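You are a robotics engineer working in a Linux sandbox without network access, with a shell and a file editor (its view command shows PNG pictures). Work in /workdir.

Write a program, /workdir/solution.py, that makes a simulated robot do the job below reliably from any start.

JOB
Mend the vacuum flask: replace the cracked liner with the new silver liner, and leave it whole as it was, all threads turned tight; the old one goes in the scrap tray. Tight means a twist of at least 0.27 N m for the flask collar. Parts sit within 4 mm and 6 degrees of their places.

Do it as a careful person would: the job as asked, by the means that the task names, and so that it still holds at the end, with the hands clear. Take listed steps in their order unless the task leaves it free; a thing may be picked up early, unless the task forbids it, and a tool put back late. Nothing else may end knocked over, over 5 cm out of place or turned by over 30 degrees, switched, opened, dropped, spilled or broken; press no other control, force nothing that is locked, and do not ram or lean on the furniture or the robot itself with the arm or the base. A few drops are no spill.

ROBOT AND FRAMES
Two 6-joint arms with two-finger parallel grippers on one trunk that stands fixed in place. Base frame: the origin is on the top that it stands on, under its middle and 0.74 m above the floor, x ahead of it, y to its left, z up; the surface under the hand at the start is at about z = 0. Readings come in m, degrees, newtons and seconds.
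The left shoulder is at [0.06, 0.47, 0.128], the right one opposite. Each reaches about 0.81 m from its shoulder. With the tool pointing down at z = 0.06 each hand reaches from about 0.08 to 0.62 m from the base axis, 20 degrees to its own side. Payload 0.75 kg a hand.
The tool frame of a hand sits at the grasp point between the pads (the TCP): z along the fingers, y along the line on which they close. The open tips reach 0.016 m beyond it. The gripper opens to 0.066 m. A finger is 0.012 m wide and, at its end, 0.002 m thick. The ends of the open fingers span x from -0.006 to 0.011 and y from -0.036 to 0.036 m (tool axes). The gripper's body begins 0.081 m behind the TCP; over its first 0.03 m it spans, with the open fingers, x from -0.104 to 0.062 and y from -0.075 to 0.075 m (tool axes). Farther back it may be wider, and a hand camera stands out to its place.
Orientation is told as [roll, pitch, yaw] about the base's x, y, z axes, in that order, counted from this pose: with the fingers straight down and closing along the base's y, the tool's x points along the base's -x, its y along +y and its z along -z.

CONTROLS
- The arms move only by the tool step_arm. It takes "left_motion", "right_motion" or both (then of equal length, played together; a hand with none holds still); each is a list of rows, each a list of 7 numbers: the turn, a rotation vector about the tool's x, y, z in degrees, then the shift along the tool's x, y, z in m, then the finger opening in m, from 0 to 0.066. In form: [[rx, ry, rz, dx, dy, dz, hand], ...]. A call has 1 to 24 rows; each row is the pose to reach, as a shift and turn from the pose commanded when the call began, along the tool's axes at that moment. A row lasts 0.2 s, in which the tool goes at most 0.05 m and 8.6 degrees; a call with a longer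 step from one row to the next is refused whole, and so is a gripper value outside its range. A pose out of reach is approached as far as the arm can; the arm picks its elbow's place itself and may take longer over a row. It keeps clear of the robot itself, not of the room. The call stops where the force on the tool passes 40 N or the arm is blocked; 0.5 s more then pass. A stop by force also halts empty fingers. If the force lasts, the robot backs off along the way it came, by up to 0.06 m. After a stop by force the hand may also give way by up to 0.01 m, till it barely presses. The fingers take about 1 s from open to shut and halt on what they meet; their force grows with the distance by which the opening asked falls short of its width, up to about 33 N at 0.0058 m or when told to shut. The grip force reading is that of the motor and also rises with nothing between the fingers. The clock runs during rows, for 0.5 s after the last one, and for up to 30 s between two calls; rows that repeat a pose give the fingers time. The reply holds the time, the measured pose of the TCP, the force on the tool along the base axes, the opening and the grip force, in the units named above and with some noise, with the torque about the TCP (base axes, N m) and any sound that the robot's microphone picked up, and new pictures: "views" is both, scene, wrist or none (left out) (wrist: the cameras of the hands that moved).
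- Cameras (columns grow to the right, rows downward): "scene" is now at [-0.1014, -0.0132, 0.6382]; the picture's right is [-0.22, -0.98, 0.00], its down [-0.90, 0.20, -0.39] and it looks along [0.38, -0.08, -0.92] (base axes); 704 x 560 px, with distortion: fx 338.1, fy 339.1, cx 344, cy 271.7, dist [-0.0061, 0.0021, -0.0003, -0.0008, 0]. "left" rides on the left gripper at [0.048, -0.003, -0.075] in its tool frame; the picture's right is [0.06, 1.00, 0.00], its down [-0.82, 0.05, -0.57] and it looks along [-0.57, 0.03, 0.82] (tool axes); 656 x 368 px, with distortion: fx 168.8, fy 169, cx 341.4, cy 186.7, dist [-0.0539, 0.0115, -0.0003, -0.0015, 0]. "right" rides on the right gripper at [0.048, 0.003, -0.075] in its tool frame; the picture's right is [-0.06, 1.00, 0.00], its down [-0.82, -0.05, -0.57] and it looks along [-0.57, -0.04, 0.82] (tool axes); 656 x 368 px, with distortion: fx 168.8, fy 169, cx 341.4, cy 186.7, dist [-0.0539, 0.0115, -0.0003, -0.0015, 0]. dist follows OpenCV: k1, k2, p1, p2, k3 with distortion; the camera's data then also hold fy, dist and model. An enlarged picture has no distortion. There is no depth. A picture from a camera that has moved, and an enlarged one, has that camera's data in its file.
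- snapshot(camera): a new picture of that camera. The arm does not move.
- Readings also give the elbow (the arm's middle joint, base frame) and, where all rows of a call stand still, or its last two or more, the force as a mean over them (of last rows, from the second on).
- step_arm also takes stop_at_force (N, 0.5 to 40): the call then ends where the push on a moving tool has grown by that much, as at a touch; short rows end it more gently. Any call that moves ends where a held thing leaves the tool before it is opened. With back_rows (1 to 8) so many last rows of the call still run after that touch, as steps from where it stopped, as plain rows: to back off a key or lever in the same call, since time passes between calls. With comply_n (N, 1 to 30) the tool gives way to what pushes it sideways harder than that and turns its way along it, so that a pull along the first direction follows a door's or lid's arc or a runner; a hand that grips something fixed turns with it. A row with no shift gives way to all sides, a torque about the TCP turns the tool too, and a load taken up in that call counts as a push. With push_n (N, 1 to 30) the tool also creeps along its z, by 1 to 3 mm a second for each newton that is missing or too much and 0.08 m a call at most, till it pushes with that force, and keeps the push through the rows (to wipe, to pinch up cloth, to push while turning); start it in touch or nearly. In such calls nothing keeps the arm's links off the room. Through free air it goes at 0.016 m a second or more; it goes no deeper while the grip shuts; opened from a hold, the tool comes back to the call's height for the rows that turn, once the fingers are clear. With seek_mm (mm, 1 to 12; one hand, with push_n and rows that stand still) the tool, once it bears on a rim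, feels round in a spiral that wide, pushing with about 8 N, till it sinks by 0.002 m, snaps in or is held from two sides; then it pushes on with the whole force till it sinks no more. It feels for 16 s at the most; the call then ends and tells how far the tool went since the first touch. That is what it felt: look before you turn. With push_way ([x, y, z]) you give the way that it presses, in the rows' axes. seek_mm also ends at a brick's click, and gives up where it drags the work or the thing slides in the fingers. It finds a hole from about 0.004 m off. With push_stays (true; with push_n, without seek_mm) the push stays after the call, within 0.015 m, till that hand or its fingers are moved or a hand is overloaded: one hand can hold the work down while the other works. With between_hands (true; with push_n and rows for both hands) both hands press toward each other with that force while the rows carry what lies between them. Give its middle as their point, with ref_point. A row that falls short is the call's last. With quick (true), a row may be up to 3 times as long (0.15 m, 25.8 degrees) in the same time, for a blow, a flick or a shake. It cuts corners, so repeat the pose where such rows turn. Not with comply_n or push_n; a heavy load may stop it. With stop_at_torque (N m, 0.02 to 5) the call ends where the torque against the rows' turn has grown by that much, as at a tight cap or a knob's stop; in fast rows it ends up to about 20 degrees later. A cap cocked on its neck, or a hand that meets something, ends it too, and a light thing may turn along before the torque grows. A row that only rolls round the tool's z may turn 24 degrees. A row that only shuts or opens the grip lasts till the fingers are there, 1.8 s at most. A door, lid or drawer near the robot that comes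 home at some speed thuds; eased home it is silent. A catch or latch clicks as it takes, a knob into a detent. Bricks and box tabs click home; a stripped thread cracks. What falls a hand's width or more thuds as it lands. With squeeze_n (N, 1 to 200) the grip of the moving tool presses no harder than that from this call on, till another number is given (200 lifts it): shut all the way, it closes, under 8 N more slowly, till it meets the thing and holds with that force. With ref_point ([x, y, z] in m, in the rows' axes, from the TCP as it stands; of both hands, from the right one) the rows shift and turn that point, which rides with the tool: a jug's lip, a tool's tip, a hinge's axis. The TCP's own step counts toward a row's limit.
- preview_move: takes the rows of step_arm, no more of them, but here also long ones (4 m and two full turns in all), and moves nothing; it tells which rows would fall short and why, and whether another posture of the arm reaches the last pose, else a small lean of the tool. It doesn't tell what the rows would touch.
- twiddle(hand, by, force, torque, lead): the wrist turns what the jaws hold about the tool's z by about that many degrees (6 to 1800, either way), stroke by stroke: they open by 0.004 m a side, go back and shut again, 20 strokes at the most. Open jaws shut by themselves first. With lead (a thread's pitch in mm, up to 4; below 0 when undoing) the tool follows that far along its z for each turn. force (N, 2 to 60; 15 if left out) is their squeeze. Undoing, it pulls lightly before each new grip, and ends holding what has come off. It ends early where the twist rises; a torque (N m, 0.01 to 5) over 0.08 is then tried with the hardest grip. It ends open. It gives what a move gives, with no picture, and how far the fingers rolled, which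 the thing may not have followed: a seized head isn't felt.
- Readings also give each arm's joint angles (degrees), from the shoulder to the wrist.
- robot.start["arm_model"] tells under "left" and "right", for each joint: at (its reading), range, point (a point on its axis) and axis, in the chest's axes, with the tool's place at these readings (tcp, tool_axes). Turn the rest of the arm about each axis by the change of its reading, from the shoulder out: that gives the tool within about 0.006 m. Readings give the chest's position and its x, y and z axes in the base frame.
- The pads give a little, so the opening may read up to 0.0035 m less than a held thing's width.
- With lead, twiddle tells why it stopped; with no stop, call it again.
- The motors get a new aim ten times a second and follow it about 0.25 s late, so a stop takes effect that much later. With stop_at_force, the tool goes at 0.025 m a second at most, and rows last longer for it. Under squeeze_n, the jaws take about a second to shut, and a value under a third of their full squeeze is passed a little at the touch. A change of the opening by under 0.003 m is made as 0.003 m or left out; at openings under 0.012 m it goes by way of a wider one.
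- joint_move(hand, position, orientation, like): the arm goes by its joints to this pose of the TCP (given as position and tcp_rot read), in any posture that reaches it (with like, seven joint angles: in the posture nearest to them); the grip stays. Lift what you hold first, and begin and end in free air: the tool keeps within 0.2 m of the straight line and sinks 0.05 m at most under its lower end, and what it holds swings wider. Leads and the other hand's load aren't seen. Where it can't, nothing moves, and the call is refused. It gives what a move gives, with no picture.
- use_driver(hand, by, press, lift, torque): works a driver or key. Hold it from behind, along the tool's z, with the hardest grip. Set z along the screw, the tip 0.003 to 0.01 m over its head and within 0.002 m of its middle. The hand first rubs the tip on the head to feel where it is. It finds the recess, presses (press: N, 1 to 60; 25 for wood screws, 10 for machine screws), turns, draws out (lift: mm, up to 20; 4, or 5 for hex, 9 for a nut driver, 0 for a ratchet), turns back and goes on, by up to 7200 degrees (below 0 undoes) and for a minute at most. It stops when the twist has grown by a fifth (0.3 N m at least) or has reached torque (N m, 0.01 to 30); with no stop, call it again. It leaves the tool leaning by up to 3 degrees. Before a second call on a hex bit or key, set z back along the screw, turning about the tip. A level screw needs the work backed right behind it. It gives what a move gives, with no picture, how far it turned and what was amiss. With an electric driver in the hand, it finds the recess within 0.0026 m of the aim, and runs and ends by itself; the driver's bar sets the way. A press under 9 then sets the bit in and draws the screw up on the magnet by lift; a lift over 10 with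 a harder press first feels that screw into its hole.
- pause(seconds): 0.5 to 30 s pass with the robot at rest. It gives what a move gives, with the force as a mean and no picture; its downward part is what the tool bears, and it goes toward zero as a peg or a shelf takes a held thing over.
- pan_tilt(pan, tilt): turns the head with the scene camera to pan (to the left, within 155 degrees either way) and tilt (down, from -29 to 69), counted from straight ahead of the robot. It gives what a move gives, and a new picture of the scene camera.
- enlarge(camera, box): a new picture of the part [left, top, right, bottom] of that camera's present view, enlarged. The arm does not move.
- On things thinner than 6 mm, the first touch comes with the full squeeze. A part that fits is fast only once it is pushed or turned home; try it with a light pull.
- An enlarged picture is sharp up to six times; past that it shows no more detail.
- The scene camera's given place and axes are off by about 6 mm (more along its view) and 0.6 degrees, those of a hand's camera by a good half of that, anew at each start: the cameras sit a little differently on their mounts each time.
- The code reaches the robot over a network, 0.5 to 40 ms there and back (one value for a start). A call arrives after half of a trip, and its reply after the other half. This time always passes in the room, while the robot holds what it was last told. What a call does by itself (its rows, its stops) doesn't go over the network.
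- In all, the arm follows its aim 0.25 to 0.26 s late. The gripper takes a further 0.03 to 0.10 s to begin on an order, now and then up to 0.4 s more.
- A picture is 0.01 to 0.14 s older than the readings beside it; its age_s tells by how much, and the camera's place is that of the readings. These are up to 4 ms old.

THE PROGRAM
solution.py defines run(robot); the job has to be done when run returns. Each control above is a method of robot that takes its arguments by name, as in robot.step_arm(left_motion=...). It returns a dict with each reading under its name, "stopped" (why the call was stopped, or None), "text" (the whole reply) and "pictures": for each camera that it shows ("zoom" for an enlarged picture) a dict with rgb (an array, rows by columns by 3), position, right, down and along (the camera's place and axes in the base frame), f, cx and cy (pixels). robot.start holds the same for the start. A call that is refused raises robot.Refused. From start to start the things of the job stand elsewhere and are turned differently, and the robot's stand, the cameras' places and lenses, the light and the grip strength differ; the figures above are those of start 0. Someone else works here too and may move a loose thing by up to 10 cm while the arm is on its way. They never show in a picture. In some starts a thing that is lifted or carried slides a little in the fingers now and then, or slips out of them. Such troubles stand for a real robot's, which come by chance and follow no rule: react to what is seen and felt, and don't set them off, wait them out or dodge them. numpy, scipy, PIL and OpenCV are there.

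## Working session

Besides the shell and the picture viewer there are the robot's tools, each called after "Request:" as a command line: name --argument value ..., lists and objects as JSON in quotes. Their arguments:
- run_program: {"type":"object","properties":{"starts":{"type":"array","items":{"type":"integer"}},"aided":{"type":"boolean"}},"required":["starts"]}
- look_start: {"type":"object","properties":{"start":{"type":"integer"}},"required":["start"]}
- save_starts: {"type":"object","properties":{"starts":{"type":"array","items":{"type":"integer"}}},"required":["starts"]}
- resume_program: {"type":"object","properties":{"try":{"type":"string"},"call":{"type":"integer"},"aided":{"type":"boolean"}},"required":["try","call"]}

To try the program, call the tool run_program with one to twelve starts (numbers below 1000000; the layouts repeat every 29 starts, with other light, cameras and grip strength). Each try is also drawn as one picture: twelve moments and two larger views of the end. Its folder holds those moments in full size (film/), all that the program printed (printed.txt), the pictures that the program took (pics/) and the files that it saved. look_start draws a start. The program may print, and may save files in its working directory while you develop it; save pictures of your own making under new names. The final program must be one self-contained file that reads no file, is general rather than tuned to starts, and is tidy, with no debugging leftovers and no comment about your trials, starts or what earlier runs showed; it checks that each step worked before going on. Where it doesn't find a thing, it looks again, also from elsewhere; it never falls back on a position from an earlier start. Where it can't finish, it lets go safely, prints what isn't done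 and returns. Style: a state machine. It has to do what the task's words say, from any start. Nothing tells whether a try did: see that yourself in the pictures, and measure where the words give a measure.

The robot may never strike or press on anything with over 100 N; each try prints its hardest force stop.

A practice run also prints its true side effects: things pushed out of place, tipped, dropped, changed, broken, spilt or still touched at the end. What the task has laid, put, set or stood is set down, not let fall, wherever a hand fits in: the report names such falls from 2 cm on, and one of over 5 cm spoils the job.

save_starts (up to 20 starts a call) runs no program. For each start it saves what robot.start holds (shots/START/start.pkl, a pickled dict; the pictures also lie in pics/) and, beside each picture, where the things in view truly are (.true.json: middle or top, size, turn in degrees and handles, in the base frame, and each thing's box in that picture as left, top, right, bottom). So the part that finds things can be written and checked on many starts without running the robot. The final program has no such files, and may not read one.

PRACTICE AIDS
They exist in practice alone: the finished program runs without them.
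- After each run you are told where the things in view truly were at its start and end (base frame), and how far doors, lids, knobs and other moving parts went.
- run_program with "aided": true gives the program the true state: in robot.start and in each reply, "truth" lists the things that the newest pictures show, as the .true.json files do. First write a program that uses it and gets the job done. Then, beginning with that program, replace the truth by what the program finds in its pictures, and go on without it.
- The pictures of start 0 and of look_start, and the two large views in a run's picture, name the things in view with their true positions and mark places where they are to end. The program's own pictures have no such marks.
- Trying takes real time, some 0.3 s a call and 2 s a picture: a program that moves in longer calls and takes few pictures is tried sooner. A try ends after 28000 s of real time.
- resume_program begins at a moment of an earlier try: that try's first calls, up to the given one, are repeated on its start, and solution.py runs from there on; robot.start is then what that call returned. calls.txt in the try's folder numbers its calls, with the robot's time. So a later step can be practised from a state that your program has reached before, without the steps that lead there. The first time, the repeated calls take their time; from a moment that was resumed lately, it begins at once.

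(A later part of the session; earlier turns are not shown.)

View /workdir/runs/034_start9/film.png

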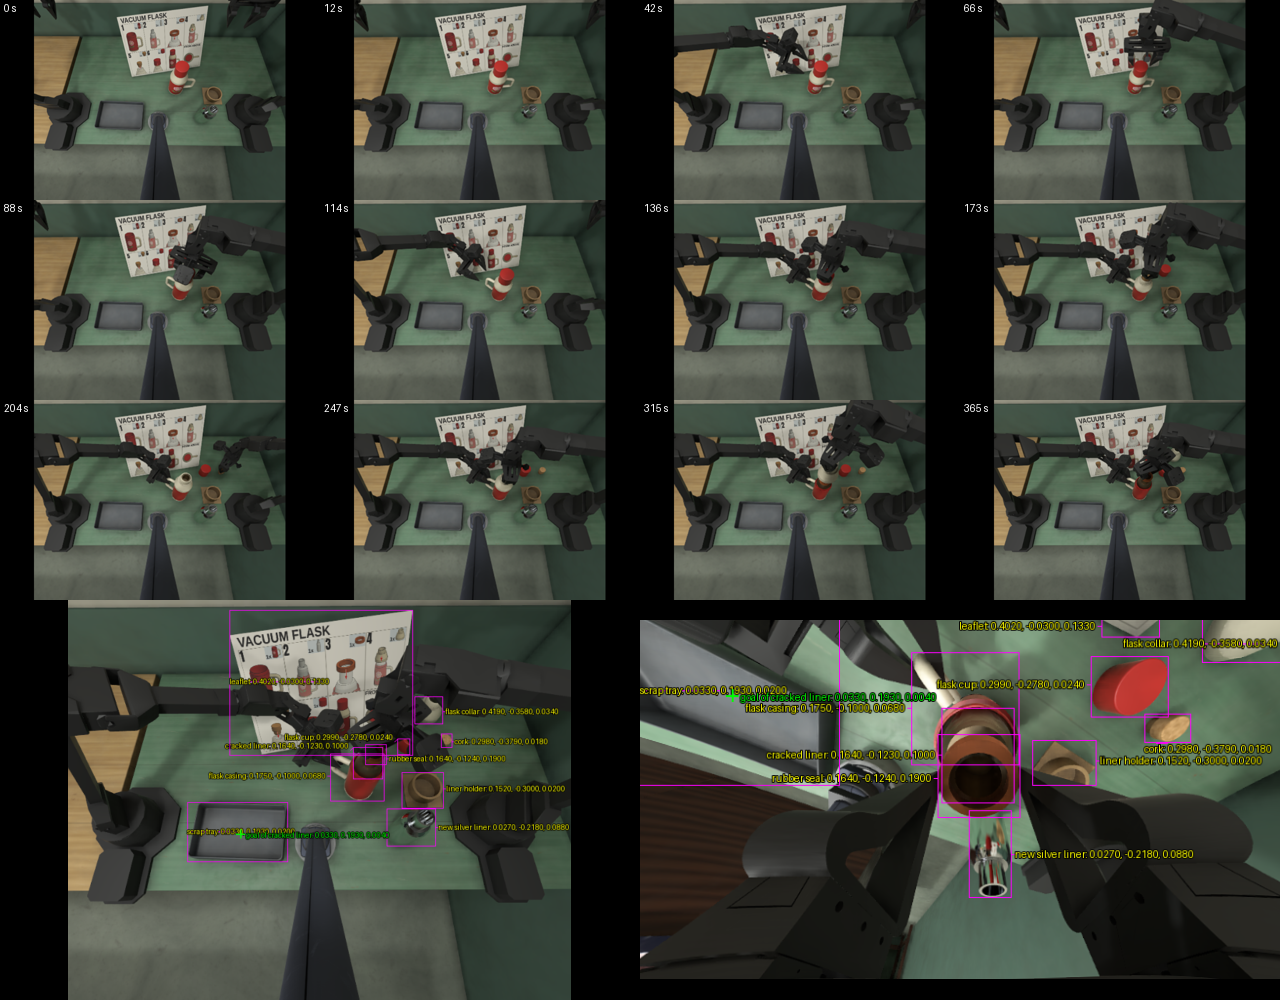

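```bash
cd /workdir && wc -l src/*.py && cat src/00_head.py src/10_geometry.py src/20_vision.py
```

```text
   18 src/00_head.py
   91 src/10_geometry.py
  365 src/20_vision.py
   41 src/25_fingers.py
   46 src/30_parts.py
   94 src/40_linkage.py
   73 src/45_room.py
  193 src/50_survey.py
  352 src/60_arm.py
  130 src/65_hand.py
   99 src/70_plan.py
  441 src/80_job.py
 1943 total
"""Mend a vacuum flask: swap its cracked liner for the new one and build it up again.

One arm (the worker, on the side away from the scrap tray) handles the parts from above;
the other (the steadier) holds the casing by its handle.  The arms' readings are only
roughly true, so every grasp and every fit is aimed by matching the outlines of the round
parts in the pictures.  Lengths are in metres and angles in degrees.
"""
from collections import namedtuple
from copy import copy
from enum import Enum
from functools import lru_cache, partial

import cv2
import numpy as np
from scipy import ndimage
from scipy.optimize import least_squares
from scipy.spatial.transform import Rotation


# --------------------------------------------------------------------------------------
# Geometry
# --------------------------------------------------------------------------------------

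UP = np.array([0.0, 0.0, 1.0])
FINGERS_DOWN = np.diag([-1.0, 1.0, -1.0])


def norm(v):
    return float(np.linalg.norm(v))


def unit(v):
    v = np.asarray(v, float)
    return v / np.maximum(np.linalg.norm(v, axis=-1, keepdims=True), 1e-12)


def turn(rotvec):
    """Rotation matrix of a rotation vector in degrees."""
    return Rotation.from_rotvec(np.asarray(rotvec, float), degrees=True).as_matrix()


def rotvec_of(matrix):
    return Rotation.from_matrix(matrix).as_rotvec(degrees=True)


def wrap(angle):
    return (angle + 180.0) % 360.0 - 180.0


def bearing(v):
    return np.degrees(np.arctan2(v[..., 1], v[..., 0]))


def heading(angle):
    a = np.radians(angle)
    return np.stack([np.cos(a), np.sin(a), 0 * a], -1)


def at_height(p, z):
    return np.array([p[0], p[1], z], float)


def angle_between(a, b):
    return float(np.degrees(np.arctan2(norm(np.cross(a, b)), np.dot(a, b))))


def swing(a, b):
    """The shortest rotation that takes direction a to direction b."""
    return turn(unit(np.cross(a, b)) * angle_between(a, b))


def about(axis, angles):
    """Rotation matrices about coordinate axis 1 (y) or 2 (z)."""
    i, j = (axis + 1) % 3, (axis + 2) % 3
    a = np.radians(angles)
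    matrices = np.zeros(np.shape(a) + (3, 3))
    matrices[..., axis, axis] = 1
    matrices[..., i, i] = matrices[..., j, j] = np.cos(a)
    matrices[..., j, i], matrices[..., i, j] = np.sin(a), -np.sin(a)
    return matrices


def tool_axes(yaw, lean=0.0):
    """Tool axes with the fingers leaning from straight down toward the bearing yaw."""
    return about(2, yaw) @ about(1, -lean) @ FINGERS_DOWN


def lattice(*axes):
    return np.stack(np.meshgrid(*axes, indexing="ij"), -1).reshape(-1, len(axes))


def least(costs):
    """The index of an array's lowest entry."""
    return np.unravel_index(np.argmin(costs), np.shape(costs))


class Pose(namedtuple("Pose", "foot axis")):
    """Place of a round part: the middle of its underside and the way its axis points."""

    def at(self, height):
        return self.foot + self.axis * height

    def raised(self, height):
        return Pose(self.at(height), self.axis)

    @property
    def tilt(self):
        return angle_between(self.axis, UP)


# --------------------------------------------------------------------------------------
# Pictures and the outlines of round parts
# --------------------------------------------------------------------------------------

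# Ranges of log(red / green) and of log(blue / green), and the least brightness.
COLOURS = {
    "red": ((0.42, 4.0), (-0.38, 0.40), 22),
    "cream": ((-0.12, 0.20), (-0.36, 0.0), 50),
    "cork": ((0.12, 0.42), (-0.65, -0.25), 28),
    "orange": ((0.42, 1.0), (-0.90, -0.36), 28),
    "tarnish": ((-0.08, 0.55), (-0.60, -0.12), 20),
}


def chroma(rgb):
    logs = np.log(rgb + 4.0)
    return np.stack([logs[..., 0] - logs[..., 1], logs[..., 2] - logs[..., 1]], -1)


class View:
    """A picture together with the camera that took it."""

    def __init__(self, picture):
        self.rgb = np.asarray(picture["rgb"], np.float32)
        self.height, self.width = self.rgb.shape[:2]
        self.origin = np.asarray(picture["position"], float)
        u, _, vt = np.linalg.svd(np.array([picture[k] for k in ("right", "down", "along")], float))
        self.axes = u @ vt
        self.f = np.array([picture["f"], picture.get("fy", picture["f"])], float)
        self.centre = np.array([picture["cx"], picture["cy"]], float)
        self.dist = np.asarray(picture.get("dist", np.zeros(5)), float)
        self.cast = np.zeros(2)
        self.grain = 1.3
        self.hidden = np.zeros((self.height, self.width), np.float32)
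        self._made = {}

    def carried_to(self, position, axes):
        """The same picture with its camera's place counted from the frame that has this pose."""
        view = copy(self)
        view.origin, view.axes = position + axes @ self.origin, self.axes @ axes.T
        return view

    def seen_from(self, position, axes):
        """The same picture with its camera's place given in the frame that has this pose."""
        return self.carried_to(-position @ axes, axes.T)

    def depth(self, points):
        return (np.asarray(points) - self.origin) @ self.axes[2]

    def project(self, points):
        c = (np.asarray(points) - self.origin) @ self.axes.T
        z = np.maximum(c[..., 2], 1e-3)
        x, y = c[..., 0] / z, c[..., 1] / z
        k1, k2, p1, p2, k3 = self.dist
        r2 = np.minimum(x * x + y * y, 9.0)
        radial = 1 + r2 * (k1 + r2 * (k2 + r2 * k3))
        xd = x * radial + 2 * p1 * x * y + p2 * (r2 + 2 * x * x)
        yd = y * radial + p1 * (r2 + 2 * y * y) + 2 * p2 * x * y
        return np.stack([xd, yd], -1) * self.f + self.centre

    def rays(self, pixels):
        pixels = np.asarray(pixels, float)
        flat = ((pixels - self.centre) / self.f).reshape(-1, 1, 2)
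        flat = cv2.undistortPoints(flat, np.eye(3), self.dist).reshape(pixels.shape)
        return unit(np.concatenate([flat, np.ones(flat.shape[:-1] + (1,))], -1) @ self.axes)

    def on_level(self, pixels, z):
        """Where the pixels' rays meet the level plane at height z."""
        rays = self.rays(pixels)
        return self.origin + rays * ((z - self.origin[2]) / np.minimum(rays[..., 2:], -1e-3))

    def shows(self, pixels, margin=0.0):
        u, v = pixels[..., 0], pixels[..., 1]
        inside = (u >= margin) & (v >= margin) & (u <= self.width - 1 - margin) & (v <= self.height - 1 - margin)
        return inside & (sample(self.hidden, pixels) < 0.5)

    def hide(self, points):
        """Leave out the part of the picture that a convex body with these corners covers."""
        pixels = np.clip(self.project(points), -5000, 5000).astype(np.int32)
        cv2.fillConvexPoly(self.hidden, cv2.convexHull(pixels), 1.0)

    def _once(self, key, make):
        if key not in self._made:
            self._made[key] = make()
        return self._made[key]

    def blurred(self, sigma):
        sigma = round(float(sigma), 1)
        return self._once(sigma, lambda: cv2.GaussianBlur(self.rgb, (0, 0), sigma))

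    def sample(self, pixels, sigma=1.0):
        return sample(self.blurred(sigma), pixels)

    def colour_map(self, colour):
        return self._once(("colour", colour), lambda: self.likeness(self.blurred(1.0), colour).astype(np.float32))

    def edge_map(self, sigma):
        """Thin edges as (cos, sin) of twice their direction, spread sigma pixels wide; faint ones count too."""
        def thin_edges():
            rgb = self.blurred(self.grain)
            layers = np.dstack([np.log(rgb.mean(-1) + 10), 0.8 * chroma(rgb + 6)])
            down, right = np.gradient(layers, axis=(0, 1))
            doubled = np.sum((right + 1j * down) ** 2, -1)
            slope = np.sqrt(np.abs(doubled)).astype(np.float32)
            way = np.dstack([np.cos(np.angle(doubled) / 2), np.sin(np.angle(doubled) / 2)])
            here = np.dstack(np.meshgrid(np.arange(self.width), np.arange(self.height)))
            crest = (slope >= sample(slope, here + way)) & (slope > sample(slope, here - way)) & (self.hidden == 0)
            doubled *= crest / (slope ** 2 + (2.5 * np.median(slope) + 0.002) ** 2)
            return np.dstack([doubled.real, doubled.imag]).astype(np.float32)

        return self._once(("edges", sigma), lambda: 2.5 * sigma * cv2.GaussianBlur(
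            self._once("edges", thin_edges), (0, 0), sigma))

    def likeness(self, rgb, colour):
        """How well colours match a named one, from 0 to 1; the black gripper matches none."""
        if colour is None:
            return np.ones(rgb.shape[:-1])
        reds, blues, least = COLOURS[colour]
        c = chroma(rgb) - self.cast
        miss = np.hypot(c[..., 0] - np.clip(c[..., 0], *reds), c[..., 1] - np.clip(c[..., 1], *blues))
        return np.clip((rgb.max(-1) / least - 0.7) / 0.5, 0, 1) * np.exp(-(miss / 0.08) ** 2)


def sample(image, pixels):
    """Bilinear look-up of an array of pixel positions of any shape."""
    flat = np.asarray(pixels, np.float32).reshape(-1, 2)
    padded = np.resize(flat, (len(flat) // 1024 + 1, 1024, 2))
    values = cv2.remap(image, padded, None, cv2.INTER_LINEAR, borderMode=cv2.BORDER_REPLICATE)
    return values.reshape((-1,) + image.shape[2:])[:len(flat)].reshape(np.shape(pixels)[:-1] + image.shape[2:])


class Shape:
    """A solid of revolution.

    Each piece is (colour, section), the section being a polygon of (radius, height) corners
    that runs anticlockwise.  A corner with a third number is an edge seen in pictures; the
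    number is its weight where both of its faces show.  The sides of walls follow from the view.
    """
    CELL = 0.0004

    def __init__(self, *pieces):
        self.pieces = pieces
        corners = np.array([c[:2] for _, section in pieces for c in section])
        self.radius, self.top = corners.max(0)
        self.bottom = corners[:, 1].min()
        grid = np.zeros((int((self.top - self.bottom) / self.CELL) + 5, int(self.radius / self.CELL) + 5), np.uint8)
        for _, section in pieces:
            polygon = (np.array([c[:2] for c in section]) - [0, self.bottom]) / self.CELL + [0, 2]
            cv2.fillPoly(grid, [np.round(polygon * 16).astype(np.int32)], 1, shift=4)
        self.solid = cv2.erode(grid, np.ones((3, 3), np.uint8)) > 0

    def raised(self, height):
        return Shape(*[(colour, [(c[0], c[1] + height, *c[2:]) for c in section]) for colour, section in self.pieces])

    def hides(self, points, eye):
        """Whether the solid lies between the points and the eye (all in its own frame)."""
        way = unit(eye - points)
        steps = np.concatenate([np.arange(0.001, 0.02, 0.0007), np.arange(0.02, 0.3, 0.0015)])
        trail = points[:, None] + way[:, None] * steps[:, None]
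        col = np.round(np.hypot(trail[..., 0], trail[..., 1]) / self.CELL).astype(int)
        row = np.round((trail[..., 2] - self.bottom) / self.CELL).astype(int) + 2
        rows, cols = self.solid.shape
        return self.solid[np.clip(row, 0, rows - 1), np.minimum(col, cols - 1)].any(1)

    def outline(self, eye, spacing):
        """Visible edge points with their tangents, outward ways, weights and colours."""
        found = []
        for colour, section in self.pieces:
            for i, corner in enumerate(section):
                before, here, after = (np.array(section[(i + k) % len(section)][:2]) for k in (-1, 0, 1))
                if len(corner) > 2:
                    found.append((*self._rim(before, here, after, eye, spacing, corner[2]), colour))
                if after[1] - here[1] > 0.002 and min(here[0], after[0]) > 0:
                    found.append((*self._sides(here, after, eye, spacing), colour))
        points, tangents, outward, weights = (np.concatenate([f[k] for f in found]) for k in range(4))
        colours = np.concatenate([[f[4]] * len(f[0]) for f in found])
        weights *= np.linalg.norm(np.cross(tangents, unit(eye - points)), axis=-1)
        keep = weights > 0
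        keep[keep] = ~self.hides(points[keep] + outward[keep] * 0.0004, eye)
        return points[keep], tangents[keep], outward[keep], weights[keep], colours[keep]

    @staticmethod
    def _rim(before, here, after, eye, spacing, crease):
        a = np.linspace(0, 2 * np.pi, max(16, int(2 * np.pi * here[0] / spacing)), endpoint=False)
        radial = np.stack([np.cos(a), np.sin(a), 0 * a], -1)
        points = radial * here[0] + UP * here[1]
        normals = [radial * d[1] - UP * d[0] for d in (unit(here - before), unit(after - here))]
        facing = [np.sum(n * (eye - points), -1) > 0 for n in normals]
        weights = np.where(facing[0] & facing[1], crease, 1.0) * (facing[0] | facing[1])
        return points, np.cross(UP, radial), unit(normals[0] + normals[1]), weights

    @staticmethod
    def _sides(low, high, eye, spacing):
        slope = unit(high - low)
        cosine = (low[0] + (eye[2] - low[1]) * slope[0] / slope[1]) / max(np.hypot(eye[0], eye[1]), 1e-6)
        count = max(1, int(norm(high - low) / spacing)) if abs(cosine) < 0.98 else 0
        a = np.arctan2(eye[1], eye[0]) + np.repeat([-1, 1], count) * np.arccos(np.clip(cosine, -1, 1))
        radial = np.stack([np.cos(a), np.sin(a), 0 * a], -1)
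        along = low + (high - low) * (np.tile(np.arange(count), 2)[:, None] + 0.5) / max(count, 1)
        return (radial * along[:, :1] + UP * along[:, 1:], radial * slope[0] + UP * slope[1],
                radial * slope[1] - UP * slope[0], np.ones(len(a)))


Outline = namedtuple("Outline", "points pixels normals weights colours")
Fit = namedtuple("Fit", "pose support score")
BLURS = (14.0, 10.0, 7.0, 5.0, 3.5, 2.4, 1.6)


def outline_in(view, shape, pose, blockers=(), spacing=0.002, whole=False):
    """A shape's outline in a view, less what other shapes hide and, unless whole, what is out of sight."""
    frame = swing(UP, pose.axis)
    points, tangents, outward, weights, colours = shape.outline((view.origin - pose.foot) @ frame, spacing)
    points, tangents, outward = points @ frame.T + pose.foot, tangents @ frame.T, outward @ frame.T
    pixels = view.project(points)
    along = unit(view.project(points + tangents * 1e-4) - pixels)
    normals = along[:, ::-1] * [1, -1]
    normals *= np.where(np.sum(normals * (view.project(points + outward * 1e-4) - pixels), -1) < 0, -1, 1)[:, None]
    keep = (whole | view.shows(pixels, 4)) & (view.depth(points) > 0.02)
    for other, place in blockers:
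        frame = swing(UP, place.axis)
        keep &= ~other.hides((points - outward * 0.001 - place.foot) @ frame, (view.origin - place.foot) @ frame)
    return Outline(points[keep], pixels[keep], normals[keep], weights[keep], colours[keep])


def edge_strength(view, inner, outer, colours):
    """How much a step from the inner to the outer colour looks like a part's edge."""
    step = np.log(inner + 10.0) - np.log(outer + 10.0)
    grey = step.mean(-1)
    contrast = np.sqrt(grey ** 2 + 2.0 * np.sum((step - grey[..., None]) ** 2, -1))
    strength = contrast / (contrast + 0.2)
    for colour in set(colours):
        rows = colours == colour
        strength[rows] *= view.likeness(inner[rows], colour)
    return strength


def agreement(view, line, pixels, sigma):
    """How well an outline, moved to these pixels (one set or many), lies on edges of its own colour."""
    nx, ny = line.normals.T
    along = np.sum(sample(view.edge_map(sigma), pixels) * np.stack([nx * nx - ny * ny, 2 * nx * ny], -1), -1)
    along = np.clip(along, -0.3, 1.0) * view.shows(pixels)
    for colour in set(line.colours) - {None}:
        rows = line.colours == colour
        along[..., rows] *= sample(view.colour_map(colour), pixels[..., rows, :] - line.normals[rows] * (sigma + 2))
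    return along @ line.weights / line.weights.sum()


def outline_slopes(view, line, pivot, frame):
    """Pixels that each outline point moves outward per metre along the frame's axes and per radian about its x, y."""
    moves = [np.broadcast_to(d, line.points.shape) for d in frame.T]
    moves += [np.cross(d, line.points - pivot) for d in frame.T[:2]]
    return np.stack([np.sum((view.project(line.points + m * 1e-4) - line.pixels) * line.normals, -1) / 1e-4
                     for m in moves], -1)


def moved(pose, pivot, frame, change):
    rotation = turn(np.degrees(frame[:, :2] @ change[3:]))
    return Pose(pivot + rotation @ (pose.foot - pivot) + frame @ change[:3], rotation @ pose.axis)


def peaks_of(scores, count):
    """Flat indices of the highest local maxima of an array."""
    tops = np.flatnonzero(scores == ndimage.maximum_filter(scores, 3, mode="nearest"))
    return tops[np.argsort(-scores.flat[tops])[:count]]


def likely_poses(view, shape, guess, reach, rise, blockers):
    """The best matches among shifts of the guess, and the blur in pixels at which they were judged."""
    line = outline_in(view, shape, guess, blockers, spacing=shape.radius / 7)
    if len(line.points) < 8:
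        return [], 0
    middle = line.points.mean(0)
    depth = view.depth(middle)
    sigma = min(BLURS, key=lambda blur: abs(np.log(blur * depth / view.f[0] / max(reach / 20, 0.0008))))
    step = 1.3 * sigma * depth / view.f[0]
    sideways, deep = (np.arange(-np.round(span / size), np.round(span / size) + 1) * size
                      for span, size in ((reach, step), (rise, 0.7 * step * depth / shape.radius)))
    shifts = np.stack(np.meshgrid(sideways, sideways, deep), -1)
    shifts = shifts @ swing(UP, unit(view.origin - middle)).T
    scores = np.array([agreement(view, line, view.project(line.points + row[..., None, :]), sigma) for row in shifts])
    return [Pose(guess.foot + shifts.reshape(-1, 3)[i], guess.axis) for i in peaks_of(scores, 10)], sigma


def home_in(view, shape, pose, guess, leeway, sigma, blockers):
    """Improve a pose by random trials against ever sharper edges; gives it with its score."""
    frame, dice, score = swing(UP, guess.axis), np.random.default_rng(0), 0.0
    for blur in [b for b in BLURS if b <= sigma * 1.5]:
        line = outline_in(view, shape, pose, blockers, spacing=shape.radius / 10)
        if len(line.points) < 12:
            return 0.0, pose
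        pivot = line.points.mean(0)
        slopes = outline_slopes(view, line, pivot, frame) / blur
        root = np.linalg.cholesky(np.linalg.inv(slopes.T @ slopes / len(slopes) + np.diag(4 / leeway ** 2)))
        strayed, change = straying(pose, guess, pivot, frame), np.zeros(5)
        for size in (1.0, 0.7, 0.4):
            trials = change + size * np.vstack([np.zeros(5), dice.normal(size=(90, 5))]) @ root.T
            points = (line.points + (trials[:, :3] @ frame.T)[:, None]
                      + np.cross((trials[:, 3:] @ frame.T[:2])[:, None], line.points - pivot))
            scores = (agreement(view, line, view.project(points), blur)
                      - 0.01 * np.sum(((strayed + trials) / leeway) ** 2, -1))
            change, score = trials[np.argmax(scores)], scores.max()
        pose = moved(pose, pivot, frame, change)
    return score, pose


def straying(pose, guess, pivot, frame):
    height = np.dot(pivot - pose.foot, pose.axis)
    return np.concatenate([(pose.at(height) - guess.at(height)) @ frame, np.cross(guess.axis, pose.axis) @ frame[:, :2]])


def find_edges(view, line, span, blur):
    """For each outline point, the offset along its normal to the best edge, and its strength."""
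    offsets = np.arange(-np.ceil(span) - 1, np.ceil(span) + 1.25, 0.5)
    along = line.normals[:, ::-1] * [1, -1]

    def strip(shift):
        pixels = line.pixels[:, None] + line.normals[:, None] * (offsets + shift)[:, None]
        return sum(view.sample(pixels + along[:, None] * s * blur, blur * 0.7) for s in (-1.5, 0, 1.5)) / 3

    slope = np.linalg.norm(strip(-0.75) - strip(0.75), axis=-1)
    peaks = (slope[:, 1:-1] >= slope[:, :-2]) & (slope[:, 1:-1] > slope[:, 2:])
    strength = edge_strength(view, strip(-2.2 * blur), strip(2.2 * blur), line.colours)[:, 1:-1]
    strength *= peaks * slope[:, 1:-1] / np.maximum(ndimage.maximum_filter1d(slope, int(8 * blur) | 1)[:, 1:-1], 1e-6)
    best = np.argmax(strength * np.exp(-0.5 * (offsets[1:-1] / span) ** 2), 1)
    rows = np.arange(len(best))
    left, mid, right = (slope[rows, best + k] for k in range(3))
    nudge = np.clip(0.5 * (left - right) / np.minimum(left - 2 * mid + right, -1e-6), -0.5, 0.5)
    return offsets[best + 1] + 0.5 * nudge, strength[rows, best]


def fit_shape(view, shape, guess, reach=0.01, lean=3.0, rise=0.01, blockers=()):
    """Fit a shape's pose to a picture.

    The guess may be off by reach sideways, by about lean degrees in tilt and by about rise
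    along its axis.  support tells which share of the outline found an edge.
    """
    leeway = np.array([reach, reach, rise, np.radians(lean), np.radians(lean)])
    starts, sigma = likely_poses(view, shape, guess, np.hypot(reach, rise), 1.5 * rise, blockers)
    frame = swing(UP, guess.axis)

    def best_of(poses, blur):
        return max((home_in(view, shape, start, guess, leeway, blur, blockers) for start in poses),
                   key=lambda found: found[0], default=(0.0, guess))

    score, pose = best_of(starts, sigma)
    tilts = [np.radians(lean) * heading(a)[:2] for a in range(0, 360, 60)] + [np.zeros(2)]
    score, pose = best_of([moved(pose, pose.at(shape.top), frame, np.r_[0, 0, 0, t]) for t in tilts], min(sigma, 3.5))
    for window in (0.0015, 0.001, 0.0007, 0.0007):
        line = outline_in(view, shape, pose, blockers, spacing=min(0.002, shape.radius / 14))
        if score <= 0 or len(line.points) < 12:
            return Fit(guess, 0.0, 0.0)
        pivot = line.points.mean(0)
        scale = view.f[0] / view.depth(pivot)
        span = max(window * scale, 1.5)
        offsets, strength = find_edges(view, line, span, max(1.0, 0.00022 * scale))
        slopes = outline_slopes(view, line, pivot, frame)
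        prior, change = np.diag(1 / leeway ** 2), np.zeros(5)
        for limit in (1.5, 1.0, 0.7, 0.5):
            near = np.maximum(1 - ((offsets - slopes @ change) / max(limit * span, 1.5)) ** 2, 0) ** 2
            weights = line.weights * strength * near / max(0.0006 * scale, 1.0) ** 2
            change = np.linalg.solve(slopes.T @ (slopes * weights[:, None]) + prior,
                                     slopes.T @ (weights * offsets) - prior @ straying(pose, guess, pivot, frame))
        pose = moved(pose, pivot, frame, change)
    return Fit(pose, float(np.sum(line.weights * (strength > 0.25) * (near > 0.2)) / line.weights.sum()), float(score))
```

```bash
cd /workdir && cat src/25_fingers.py src/30_parts.py src/40_linkage.py src/45_room.py
```

```text
def climb(score, start, steps, count, rounds):
    """Maximise score over ever finer grids; the first has count steps to each side of start."""
    best, steps = np.array(start, float), np.array(steps, float)
    for level in range(rounds):
        marks = [np.arange(-n, n + 1) for n in (count if level == 0 else np.minimum(count, 2))]
        trials = best + np.stack(np.meshgrid(*marks), -1).reshape(-1, len(best)) * steps
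        values = np.concatenate([score(part, level) for part in np.array_split(trials, len(trials) // 3000 + 1)])
        best, steps = trials[np.argmax(values)], steps / 2
    return best, float(values.max())


# Outline of a fingertip as the hand camera sees it: tool axes, y counted from the pad's face.
FINGERTIP = np.array([[11.7, 4.6, 4.0], [8.4, 1.4, 16.0], [8.4, 0.0, 16.0], [-1.5, 0.0, 16.0], [-3.4, 0.0, 4.0]]) / 1000


def hide_fingers(view, position, axes, gap):
    section = np.array([[10.5, -1.0, 17.5], [-3.5, -1.0, 17.5], [10.5, 3.5, 17.5], [25.0, 18.0, -35.0],
                        [20.0, -1.0, -35.0], [-12.0, -1.0, -35.0], [-12.0, 18.0, -35.0]]) / 1000
    for side in (1, -1):
        view.hide((section + [0, gap / 2, 0]) * [1, side, 1] @ axes.T + position)


def find_camera_offset(view, gap):
    """From a view in tool axes: where the camera sits off its stated place, and how clearly that shows."""
    corners = np.array([(FINGERTIP + [0, gap / 2, 0]) * [1, side, 1] for side in (1, -1)])
    shares = np.linspace(0.15, 0.85, 7)[:, None]
    starts, ends = corners[:, :-1, None], corners[:, 1:, None]
    points = (starts + (ends - starts) * shares).reshape(-1, 3)
    along = unit(view.project(ends) - view.project(starts))
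    outward = along[..., ::-1] * [-1, 1] * np.array([1, -1])[:, None, None, None]
    outward = np.repeat(outward.reshape(-1, 2), len(shares), 0)

    def score(offsets, level):
        width = max(5.0 / 2 ** level, 1.2)
        pixels = view.project(points - offsets[:, None])
        inner, outer = (view.sample(pixels + outward * width * s, width * 0.7)[..., 1] for s in (-1, 1))
        return np.mean(np.clip((outer - inner) / (outer + inner + 10), -0.1, 0.2), -1)

    return climb(score, np.zeros(3), [0.001, 0.001, 0.002], (9, 8, 6), 5)




# --------------------------------------------------------------------------------------
# The flask's parts
# --------------------------------------------------------------------------------------

def in_mm(colour, *corners):
    return colour, [(c[0] / 1000, c[1] / 1000, *c[2:]) for c in corners]


def liner_shape(colour, ledge):
    return Shape(in_mm(colour, (0, 0), (22, 0, 0.2), (29.1, 3.6, 0.2), (32, 14, 0), (32, 117, 0), (30.2, 130, 0),
                       (24.6, 142, ledge), (18, 142), (18, 176, 0.5), (14.3, 176, 0.5), (14.3, 146), (0, 146)))


CASING_SHAPE = Shape(in_mm("cream", (0, 0), (41, 0, 0.3), (41, 6, 0.2), (0, 6)),
                     in_mm("red", (0, 6), (40.1, 6), (40.1, 123, 0.3), (36.6, 123), (36.6, 135, 0.3),
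                           (35, 135, 0.3), (35, 12), (0, 12)))
COLLAR_SHAPE = Shape(in_mm("cream", (38, 0), (41.7, 0, 0.3), (41.7, 14, 0.3), (30, 47.3, 0.3), (24.3, 47.3),
                           (24.3, 67, 0.3), (19.2, 67, 0.3), (19.2, 44), (26.5, 44), (38, 12)))
CUP_SHAPE = Shape(in_mm("red", (25.5, 0), (28.8, 0, 0.3), (28.8, 46.4, 0.3), (0, 47), (0, 44), (25.5, 44)))
CORK_SHAPE = Shape(in_mm("cork", (0, 0), (12, 0, 0.3), (13.5, 16), (17.5, 16, 0.3), (17.5, 35, 0.3), (0, 36)))
SEAL_SHAPE = Shape(in_mm("orange", (19, 0, 0.3), (26, 0, 0.3), (26, 12, 0.3), (19, 12, 0.3)))

# seat: height of the part's underside in the flask; touch: height over its underside at which the pads
# hold it; aside: where its axis lies on the pads; width: the fingers' gap on it; close: the gap asked for;
# depth: how far it has to rise to come clear of the flask.
Part = namedtuple("Part", "name shape seat touch aside width close depth")
CASING = Part("casing", CASING_SHAPE, 0.0, None, None, None, None, None)
OLD_LINER = Part("cracked liner", liner_shape("tarnish", 0.3), 0.012, 0.158, 0.002, 0.0355, 0.0, 0.123)
NEW_LINER = Part("new liner", liner_shape(None, 1.0), 0.012, 0.158, 0.002, 0.0355, 0.0, 0.123)
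SEAL = Part("seal", SEAL_SHAPE, 0.154, 0.0105, 0.002, 0.049, 0.049, 0.034)
COLLAR = Part("collar", COLLAR_SHAPE, 0.123, 0.060, 0.0003, 0.0485, 0.0, 0.065)
CORK = Part("cork", CORK_SHAPE, 0.172, 0.030, 0.002, 0.033, 0.0, 0.018)
CUP = Part("cup", CUP_SHAPE, 0.170, 0.031, 0.002, 0.057, 0.0, 0.038)
TOP_PARTS = [SEAL, COLLAR, CORK, CUP]
THREAD_PITCH, THREAD_LENGTH = 0.004, 0.008


@lru_cache(maxsize=None)
def stacked(*parts):
    """The shape of these parts as they sit in the flask."""
    return Shape(*[piece for part in parts for piece in part.shape.raised(part.seat).pieces])


FLASK = CUP._replace(name="flask", shape=stacked(CASING, COLLAR, CUP), seat=0.0, touch=CUP.seat + CUP.touch)


# --------------------------------------------------------------------------------------
# The arms' linkage and what it can run into
# --------------------------------------------------------------------------------------

SHOULDER = np.array([0.06, 0.47, 0.128])
UPPER_ARM, FOREARM, HAND = 0.306, 0.300, 0.200
ELBOW_SET = 11.22
OPEN = 0.066
TIP = 0.016

# A posture is (waist, lift, bend, roll, pitch, spin); these limits lie a little inside the real ones.
LOWEST = np.array([-170.0, -88.0, 16.0, -170.0, -100.0, -170.0])
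HIGHEST = np.array([170.0, 78.0, 162.0, 170.0, 122.0, 170.0])
EASY = np.array([0.0, 0.0, 90.0, 0.0, 45.0, 0.0])


class Linkage:
    """Forward and inverse kinematics of an arm whose joints truly stand at their readings plus offsets."""

    def __init__(self, side):
        self.mirror = -1.0 if side == "left" else 1.0
        self.shoulder = SHOULDER * [1, -self.mirror, 1]
        self.offsets = np.zeros(6)

    def posture_of(self, readings):
        m = self.mirror
        return np.delete(readings, 2) * [m, 1, 1, m, 1, m] + [0, ELBOW_SET, -ELBOW_SET, 0, 0, 0]

    def chain(self, postures):
        """Elbow, wrist, grasp point and tool axes of one posture or of many."""
        waist, lift, bend, roll, pitch, spin = np.moveaxis(postures + self.offsets, -1, 0)
        forearm = about(2, waist) @ about(1, lift + bend)
        elbow = self.shoulder + UPPER_ARM * (about(2, waist) @ about(1, lift))[..., 2]
        wrist = elbow + FOREARM * forearm[..., 2]
        axes = forearm @ about(2, roll) @ about(1, pitch) @ about(2, spin)
        return elbow, wrist, wrist + HAND * axes[..., 2], axes

    def solve(self, position, axes, near=EASY, slack=0.0):
        """The postures nearest to near that give these tool poses; NaN where there is none."""
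        way = position - HAND * axes[..., 2] - self.shoulder
        cosine = np.clip((np.sum(way ** 2, -1) - UPPER_ARM ** 2 - FOREARM ** 2) / (2 * UPPER_ARM * FOREARM), -1, 1)
        waist, bend = bearing(way), np.degrees(np.arccos(cosine))
        lift = np.degrees(np.arctan2(np.hypot(way[..., 0], way[..., 1]), way[..., 2])
                          - np.arctan2(FOREARM * np.sqrt(1 - cosine ** 2), UPPER_ARM + FOREARM * cosine))
        wrist = about(1, -lift - bend) @ about(2, -waist) @ axes
        found = []
        for sign in (1, -1):
            pitch = sign * np.degrees(np.arccos(np.clip(wrist[..., 2, 2], -1, 1)))
            roll = np.where(np.abs(pitch) > 0.5, bearing(sign * wrist[..., 2]), near[..., 3] + self.offsets[3])
            spin = bearing((about(1, -pitch) @ about(2, -roll) @ wrist)[..., 0])
            found.append(np.stack([waist, lift, bend, roll, pitch, spin], -1) - self.offsets)
        found = wrap(np.array(found))
        allowed = np.all((found >= LOWEST - slack) & (found <= HIGHEST + slack), -1, keepdims=True)
        apart = np.where(allowed, np.linalg.norm((found - near) * [1, 1, 1, 1, 1, 0.5], axis=-1, keepdims=True), np.inf)
        return np.where(allowed.any(0), np.where(apart[1] < apart[0], found[1], found[0]), np.nan)

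    def balls(self, postures, gap=OPEN, load=None):
        """Centres and radii of balls that fill the arm and what it holds (given in tool axes)."""
        postures = np.atleast_2d(postures)
        elbow, wrist, position, axes = self.chain(postures)
        finger = FINGER + [0, gap / 2, 0, 0]
        hand = np.concatenate([GRIPPER, finger, finger * [1, -1, 1, 1]] + ([] if load is None else [load]))
        bar = UPPER_ARM * (about(2, postures[:, 0]) @ about(1, postures[:, 1] - ELBOW_SET))[..., 2]
        links = [self.shoulder + bar * share for share in (0.5, 0.65, 0.8, 0.96)]
        links += [elbow + (wrist - elbow) * share for share in np.linspace(0, 1, 7)]
        centres = np.concatenate([np.stack(links, 1), position[:, None] + hand[:, :3] @ axes.transpose(0, 2, 1)], 1)
        return centres, np.concatenate([LINK_RADII, hand[:, 3]])


LINK_RADII = np.array([16, 16, 16, 28, 38, 30, 24, 24, 32, 36, 36]) / 1000
# Balls as rows of x, y, z (tool axes) and radius; a finger's y counts from the face of its pad.
GRIPPER = np.array([(0, 0, -165, 38), (0, 0, -125, 38), (-45, 0, -115, 26), (-82, 0, -104, 24), (48, 0, -88, 22),
                    *[(x, y, -100, 21) for x in (-14, 14) for y in (-56, -28, 0, 28, 56)]]) / 1000
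FINGER = np.array([(3, 2, 11, 5), (3, 4, -3, 8), (3, 7, -22, 12), (3, 10, -44, 16), (3, 12, -68, 20)]) / 1000


class Solid(namedtuple("Solid", "middle axes half radius")):
    """An obstacle: a box with these half sizes whose upright edges are rounded out by radius."""

    @classmethod
    def box(cls, foot, yaw, length, width, height):
        return cls(foot + UP * height / 2, turn(UP * yaw), np.array([length, width, height]) / 2, 0.0)

    @classmethod
    def post(cls, pose, radius, height):
        return cls(pose.at(height / 2), swing(UP, pose.axis), np.array([0, 0, height / 2]), radius)

    def distance(self, points):
        d = np.abs((points - self.middle) @ self.axes) - self.half
        flat = (np.hypot(np.maximum(d[..., 0], 0), np.maximum(d[..., 1], 0))
                + np.minimum(np.maximum(d[..., 0], d[..., 1]), 0) - self.radius)
        return np.hypot(np.maximum(flat, 0), np.maximum(d[..., 2], 0)) + np.minimum(np.maximum(flat, d[..., 2]), 0)


# A rectangle on the bench: its middle and the bearing of its length.
Patch = namedtuple("Patch", "middle yaw")

BENCH_SIZE = np.array([0.7, 1.2])
TRAY_SIZE, TRAY_FLOOR, TRAY_RIM = np.array([0.230, 0.140]), 0.004, 0.040
HOLDER_SIZES = ((0.045, 0.040), (0.068, 0.004))
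LEAFLET_WIDTH, LEAFLET_HEIGHT, LEAFLET_SLANT = 0.42, 0.265, 0.125
HANDLE_REACH, HANDLE_RADIUS = 0.084, 0.007
HANDLE_BALLS = ((0.055, 0.043), (0.076, 0.046), (0.078, 0.075), (0.076, 0.102), (0.055, 0.104))
MAST = Solid.post(Pose(np.zeros(3), unit([-0.2, 0, 0.56])), 0.028, 0.6)
ROBOT_BODY = [MAST, Solid.post(Pose(np.zeros(3), UP), 0.05, 0.02),
              *[solid for side in (1, -1) for solid in (
                  Solid.post(Pose(SHOULDER * [1, side, 0], UP), 0.105, 0.02),
                  Solid.post(Pose(SHOULDER * [1, side, 0], UP), 0.06, 0.15),
                  Solid.box(SHOULDER * [1, side, 0] - [0.13, 0, 0], 0, 0.14, 0.11, 0.07))]]


def flask_solids(pose, handle, top):
    return [Solid.post(pose, 0.042, min(top, 0.15)), Solid.post(pose, 0.030, top),
            Solid.box(pose.at(0.028) + heading(handle) * 0.065, handle, 0.054, 0.016, 0.09)]


def balls_of(shape, pose):
    """Balls that roughly fill a round part, down to its underside."""
    radius = min(shape.radius, shape.top / 2)
    heights = np.linspace(radius, shape.top - radius, int(np.ceil(shape.top / radius)))
    if shape.top > 0.06:
        return np.array([[*pose.at(height), shape.radius] for height in heights])
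    ring = heading(np.arange(0, 360, 60)) @ swing(UP, pose.axis).T * (shape.radius - radius / 2)
    return np.array([[*(pose.at(height) + way), radius / 2] for height in (radius / 2, shape.top - radius / 2) for way in ring])


class Room:
    """What is known to be where."""

    def __init__(self):
        self.bench = self.tray = self.holder = self.leaflet = self.flask = self.handle = None
        self.walls, self.planned = [], []
        self.inside = [OLD_LINER, SEAL, COLLAR, CORK, CUP]
        self.loose = {}

    def flask_top(self):
        return stacked(CASING, *self.inside).top

    def solids(self, without=()):
        """Every obstacle but the floor and the arms; without holds loose parts and names of things to leave out."""
        found = ROBOT_BODY + self.walls + self.planned
        found += [Solid.post(pose, part.shape.radius, part.shape.top)
                  for part, pose in self.loose.items() if part not in without]
        if self.flask and "flask" not in without:
            found += flask_solids(self.flask, self.handle, self.flask_top())
        if self.tray and "tray" not in without:
            found.append(Solid.box(*self.tray, *TRAY_SIZE, TRAY_RIM))
        if self.holder and "holder" not in without:
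            found += [Solid.post(Pose(self.holder.middle, UP), *size) for size in HOLDER_SIZES]
        if self.leaflet and "leaflet" not in without:
            foot, yaw = self.leaflet
            back = heading(yaw + 90)
            slope = np.array([LEAFLET_SLANT, LEAFLET_HEIGHT])
            axes = turn(UP * yaw) @ turn([bearing(slope) - 90, 0, 0])
            found += [Solid(foot + axes[:, 2] * norm(slope) / 2 + axes[:, 1] * 0.01, axes,
                            np.array([LEAFLET_WIDTH, 0.02, norm(slope)]) / 2, 0.0),
                      Solid.box(foot + back * (LEAFLET_SLANT + 0.02), yaw, LEAFLET_WIDTH, 0.1, 0.15)]
        return found

    def distance(self, points, without=()):
        return np.min([solid.distance(points) for solid in self.solids(without)], 0)

    def from_bench_edge(self, points):
        inward = BENCH_SIZE / 2 - np.abs((points - self.bench.middle) @ turn(UP * self.bench.yaw))[..., :2]
        return inward.min(-1)
```

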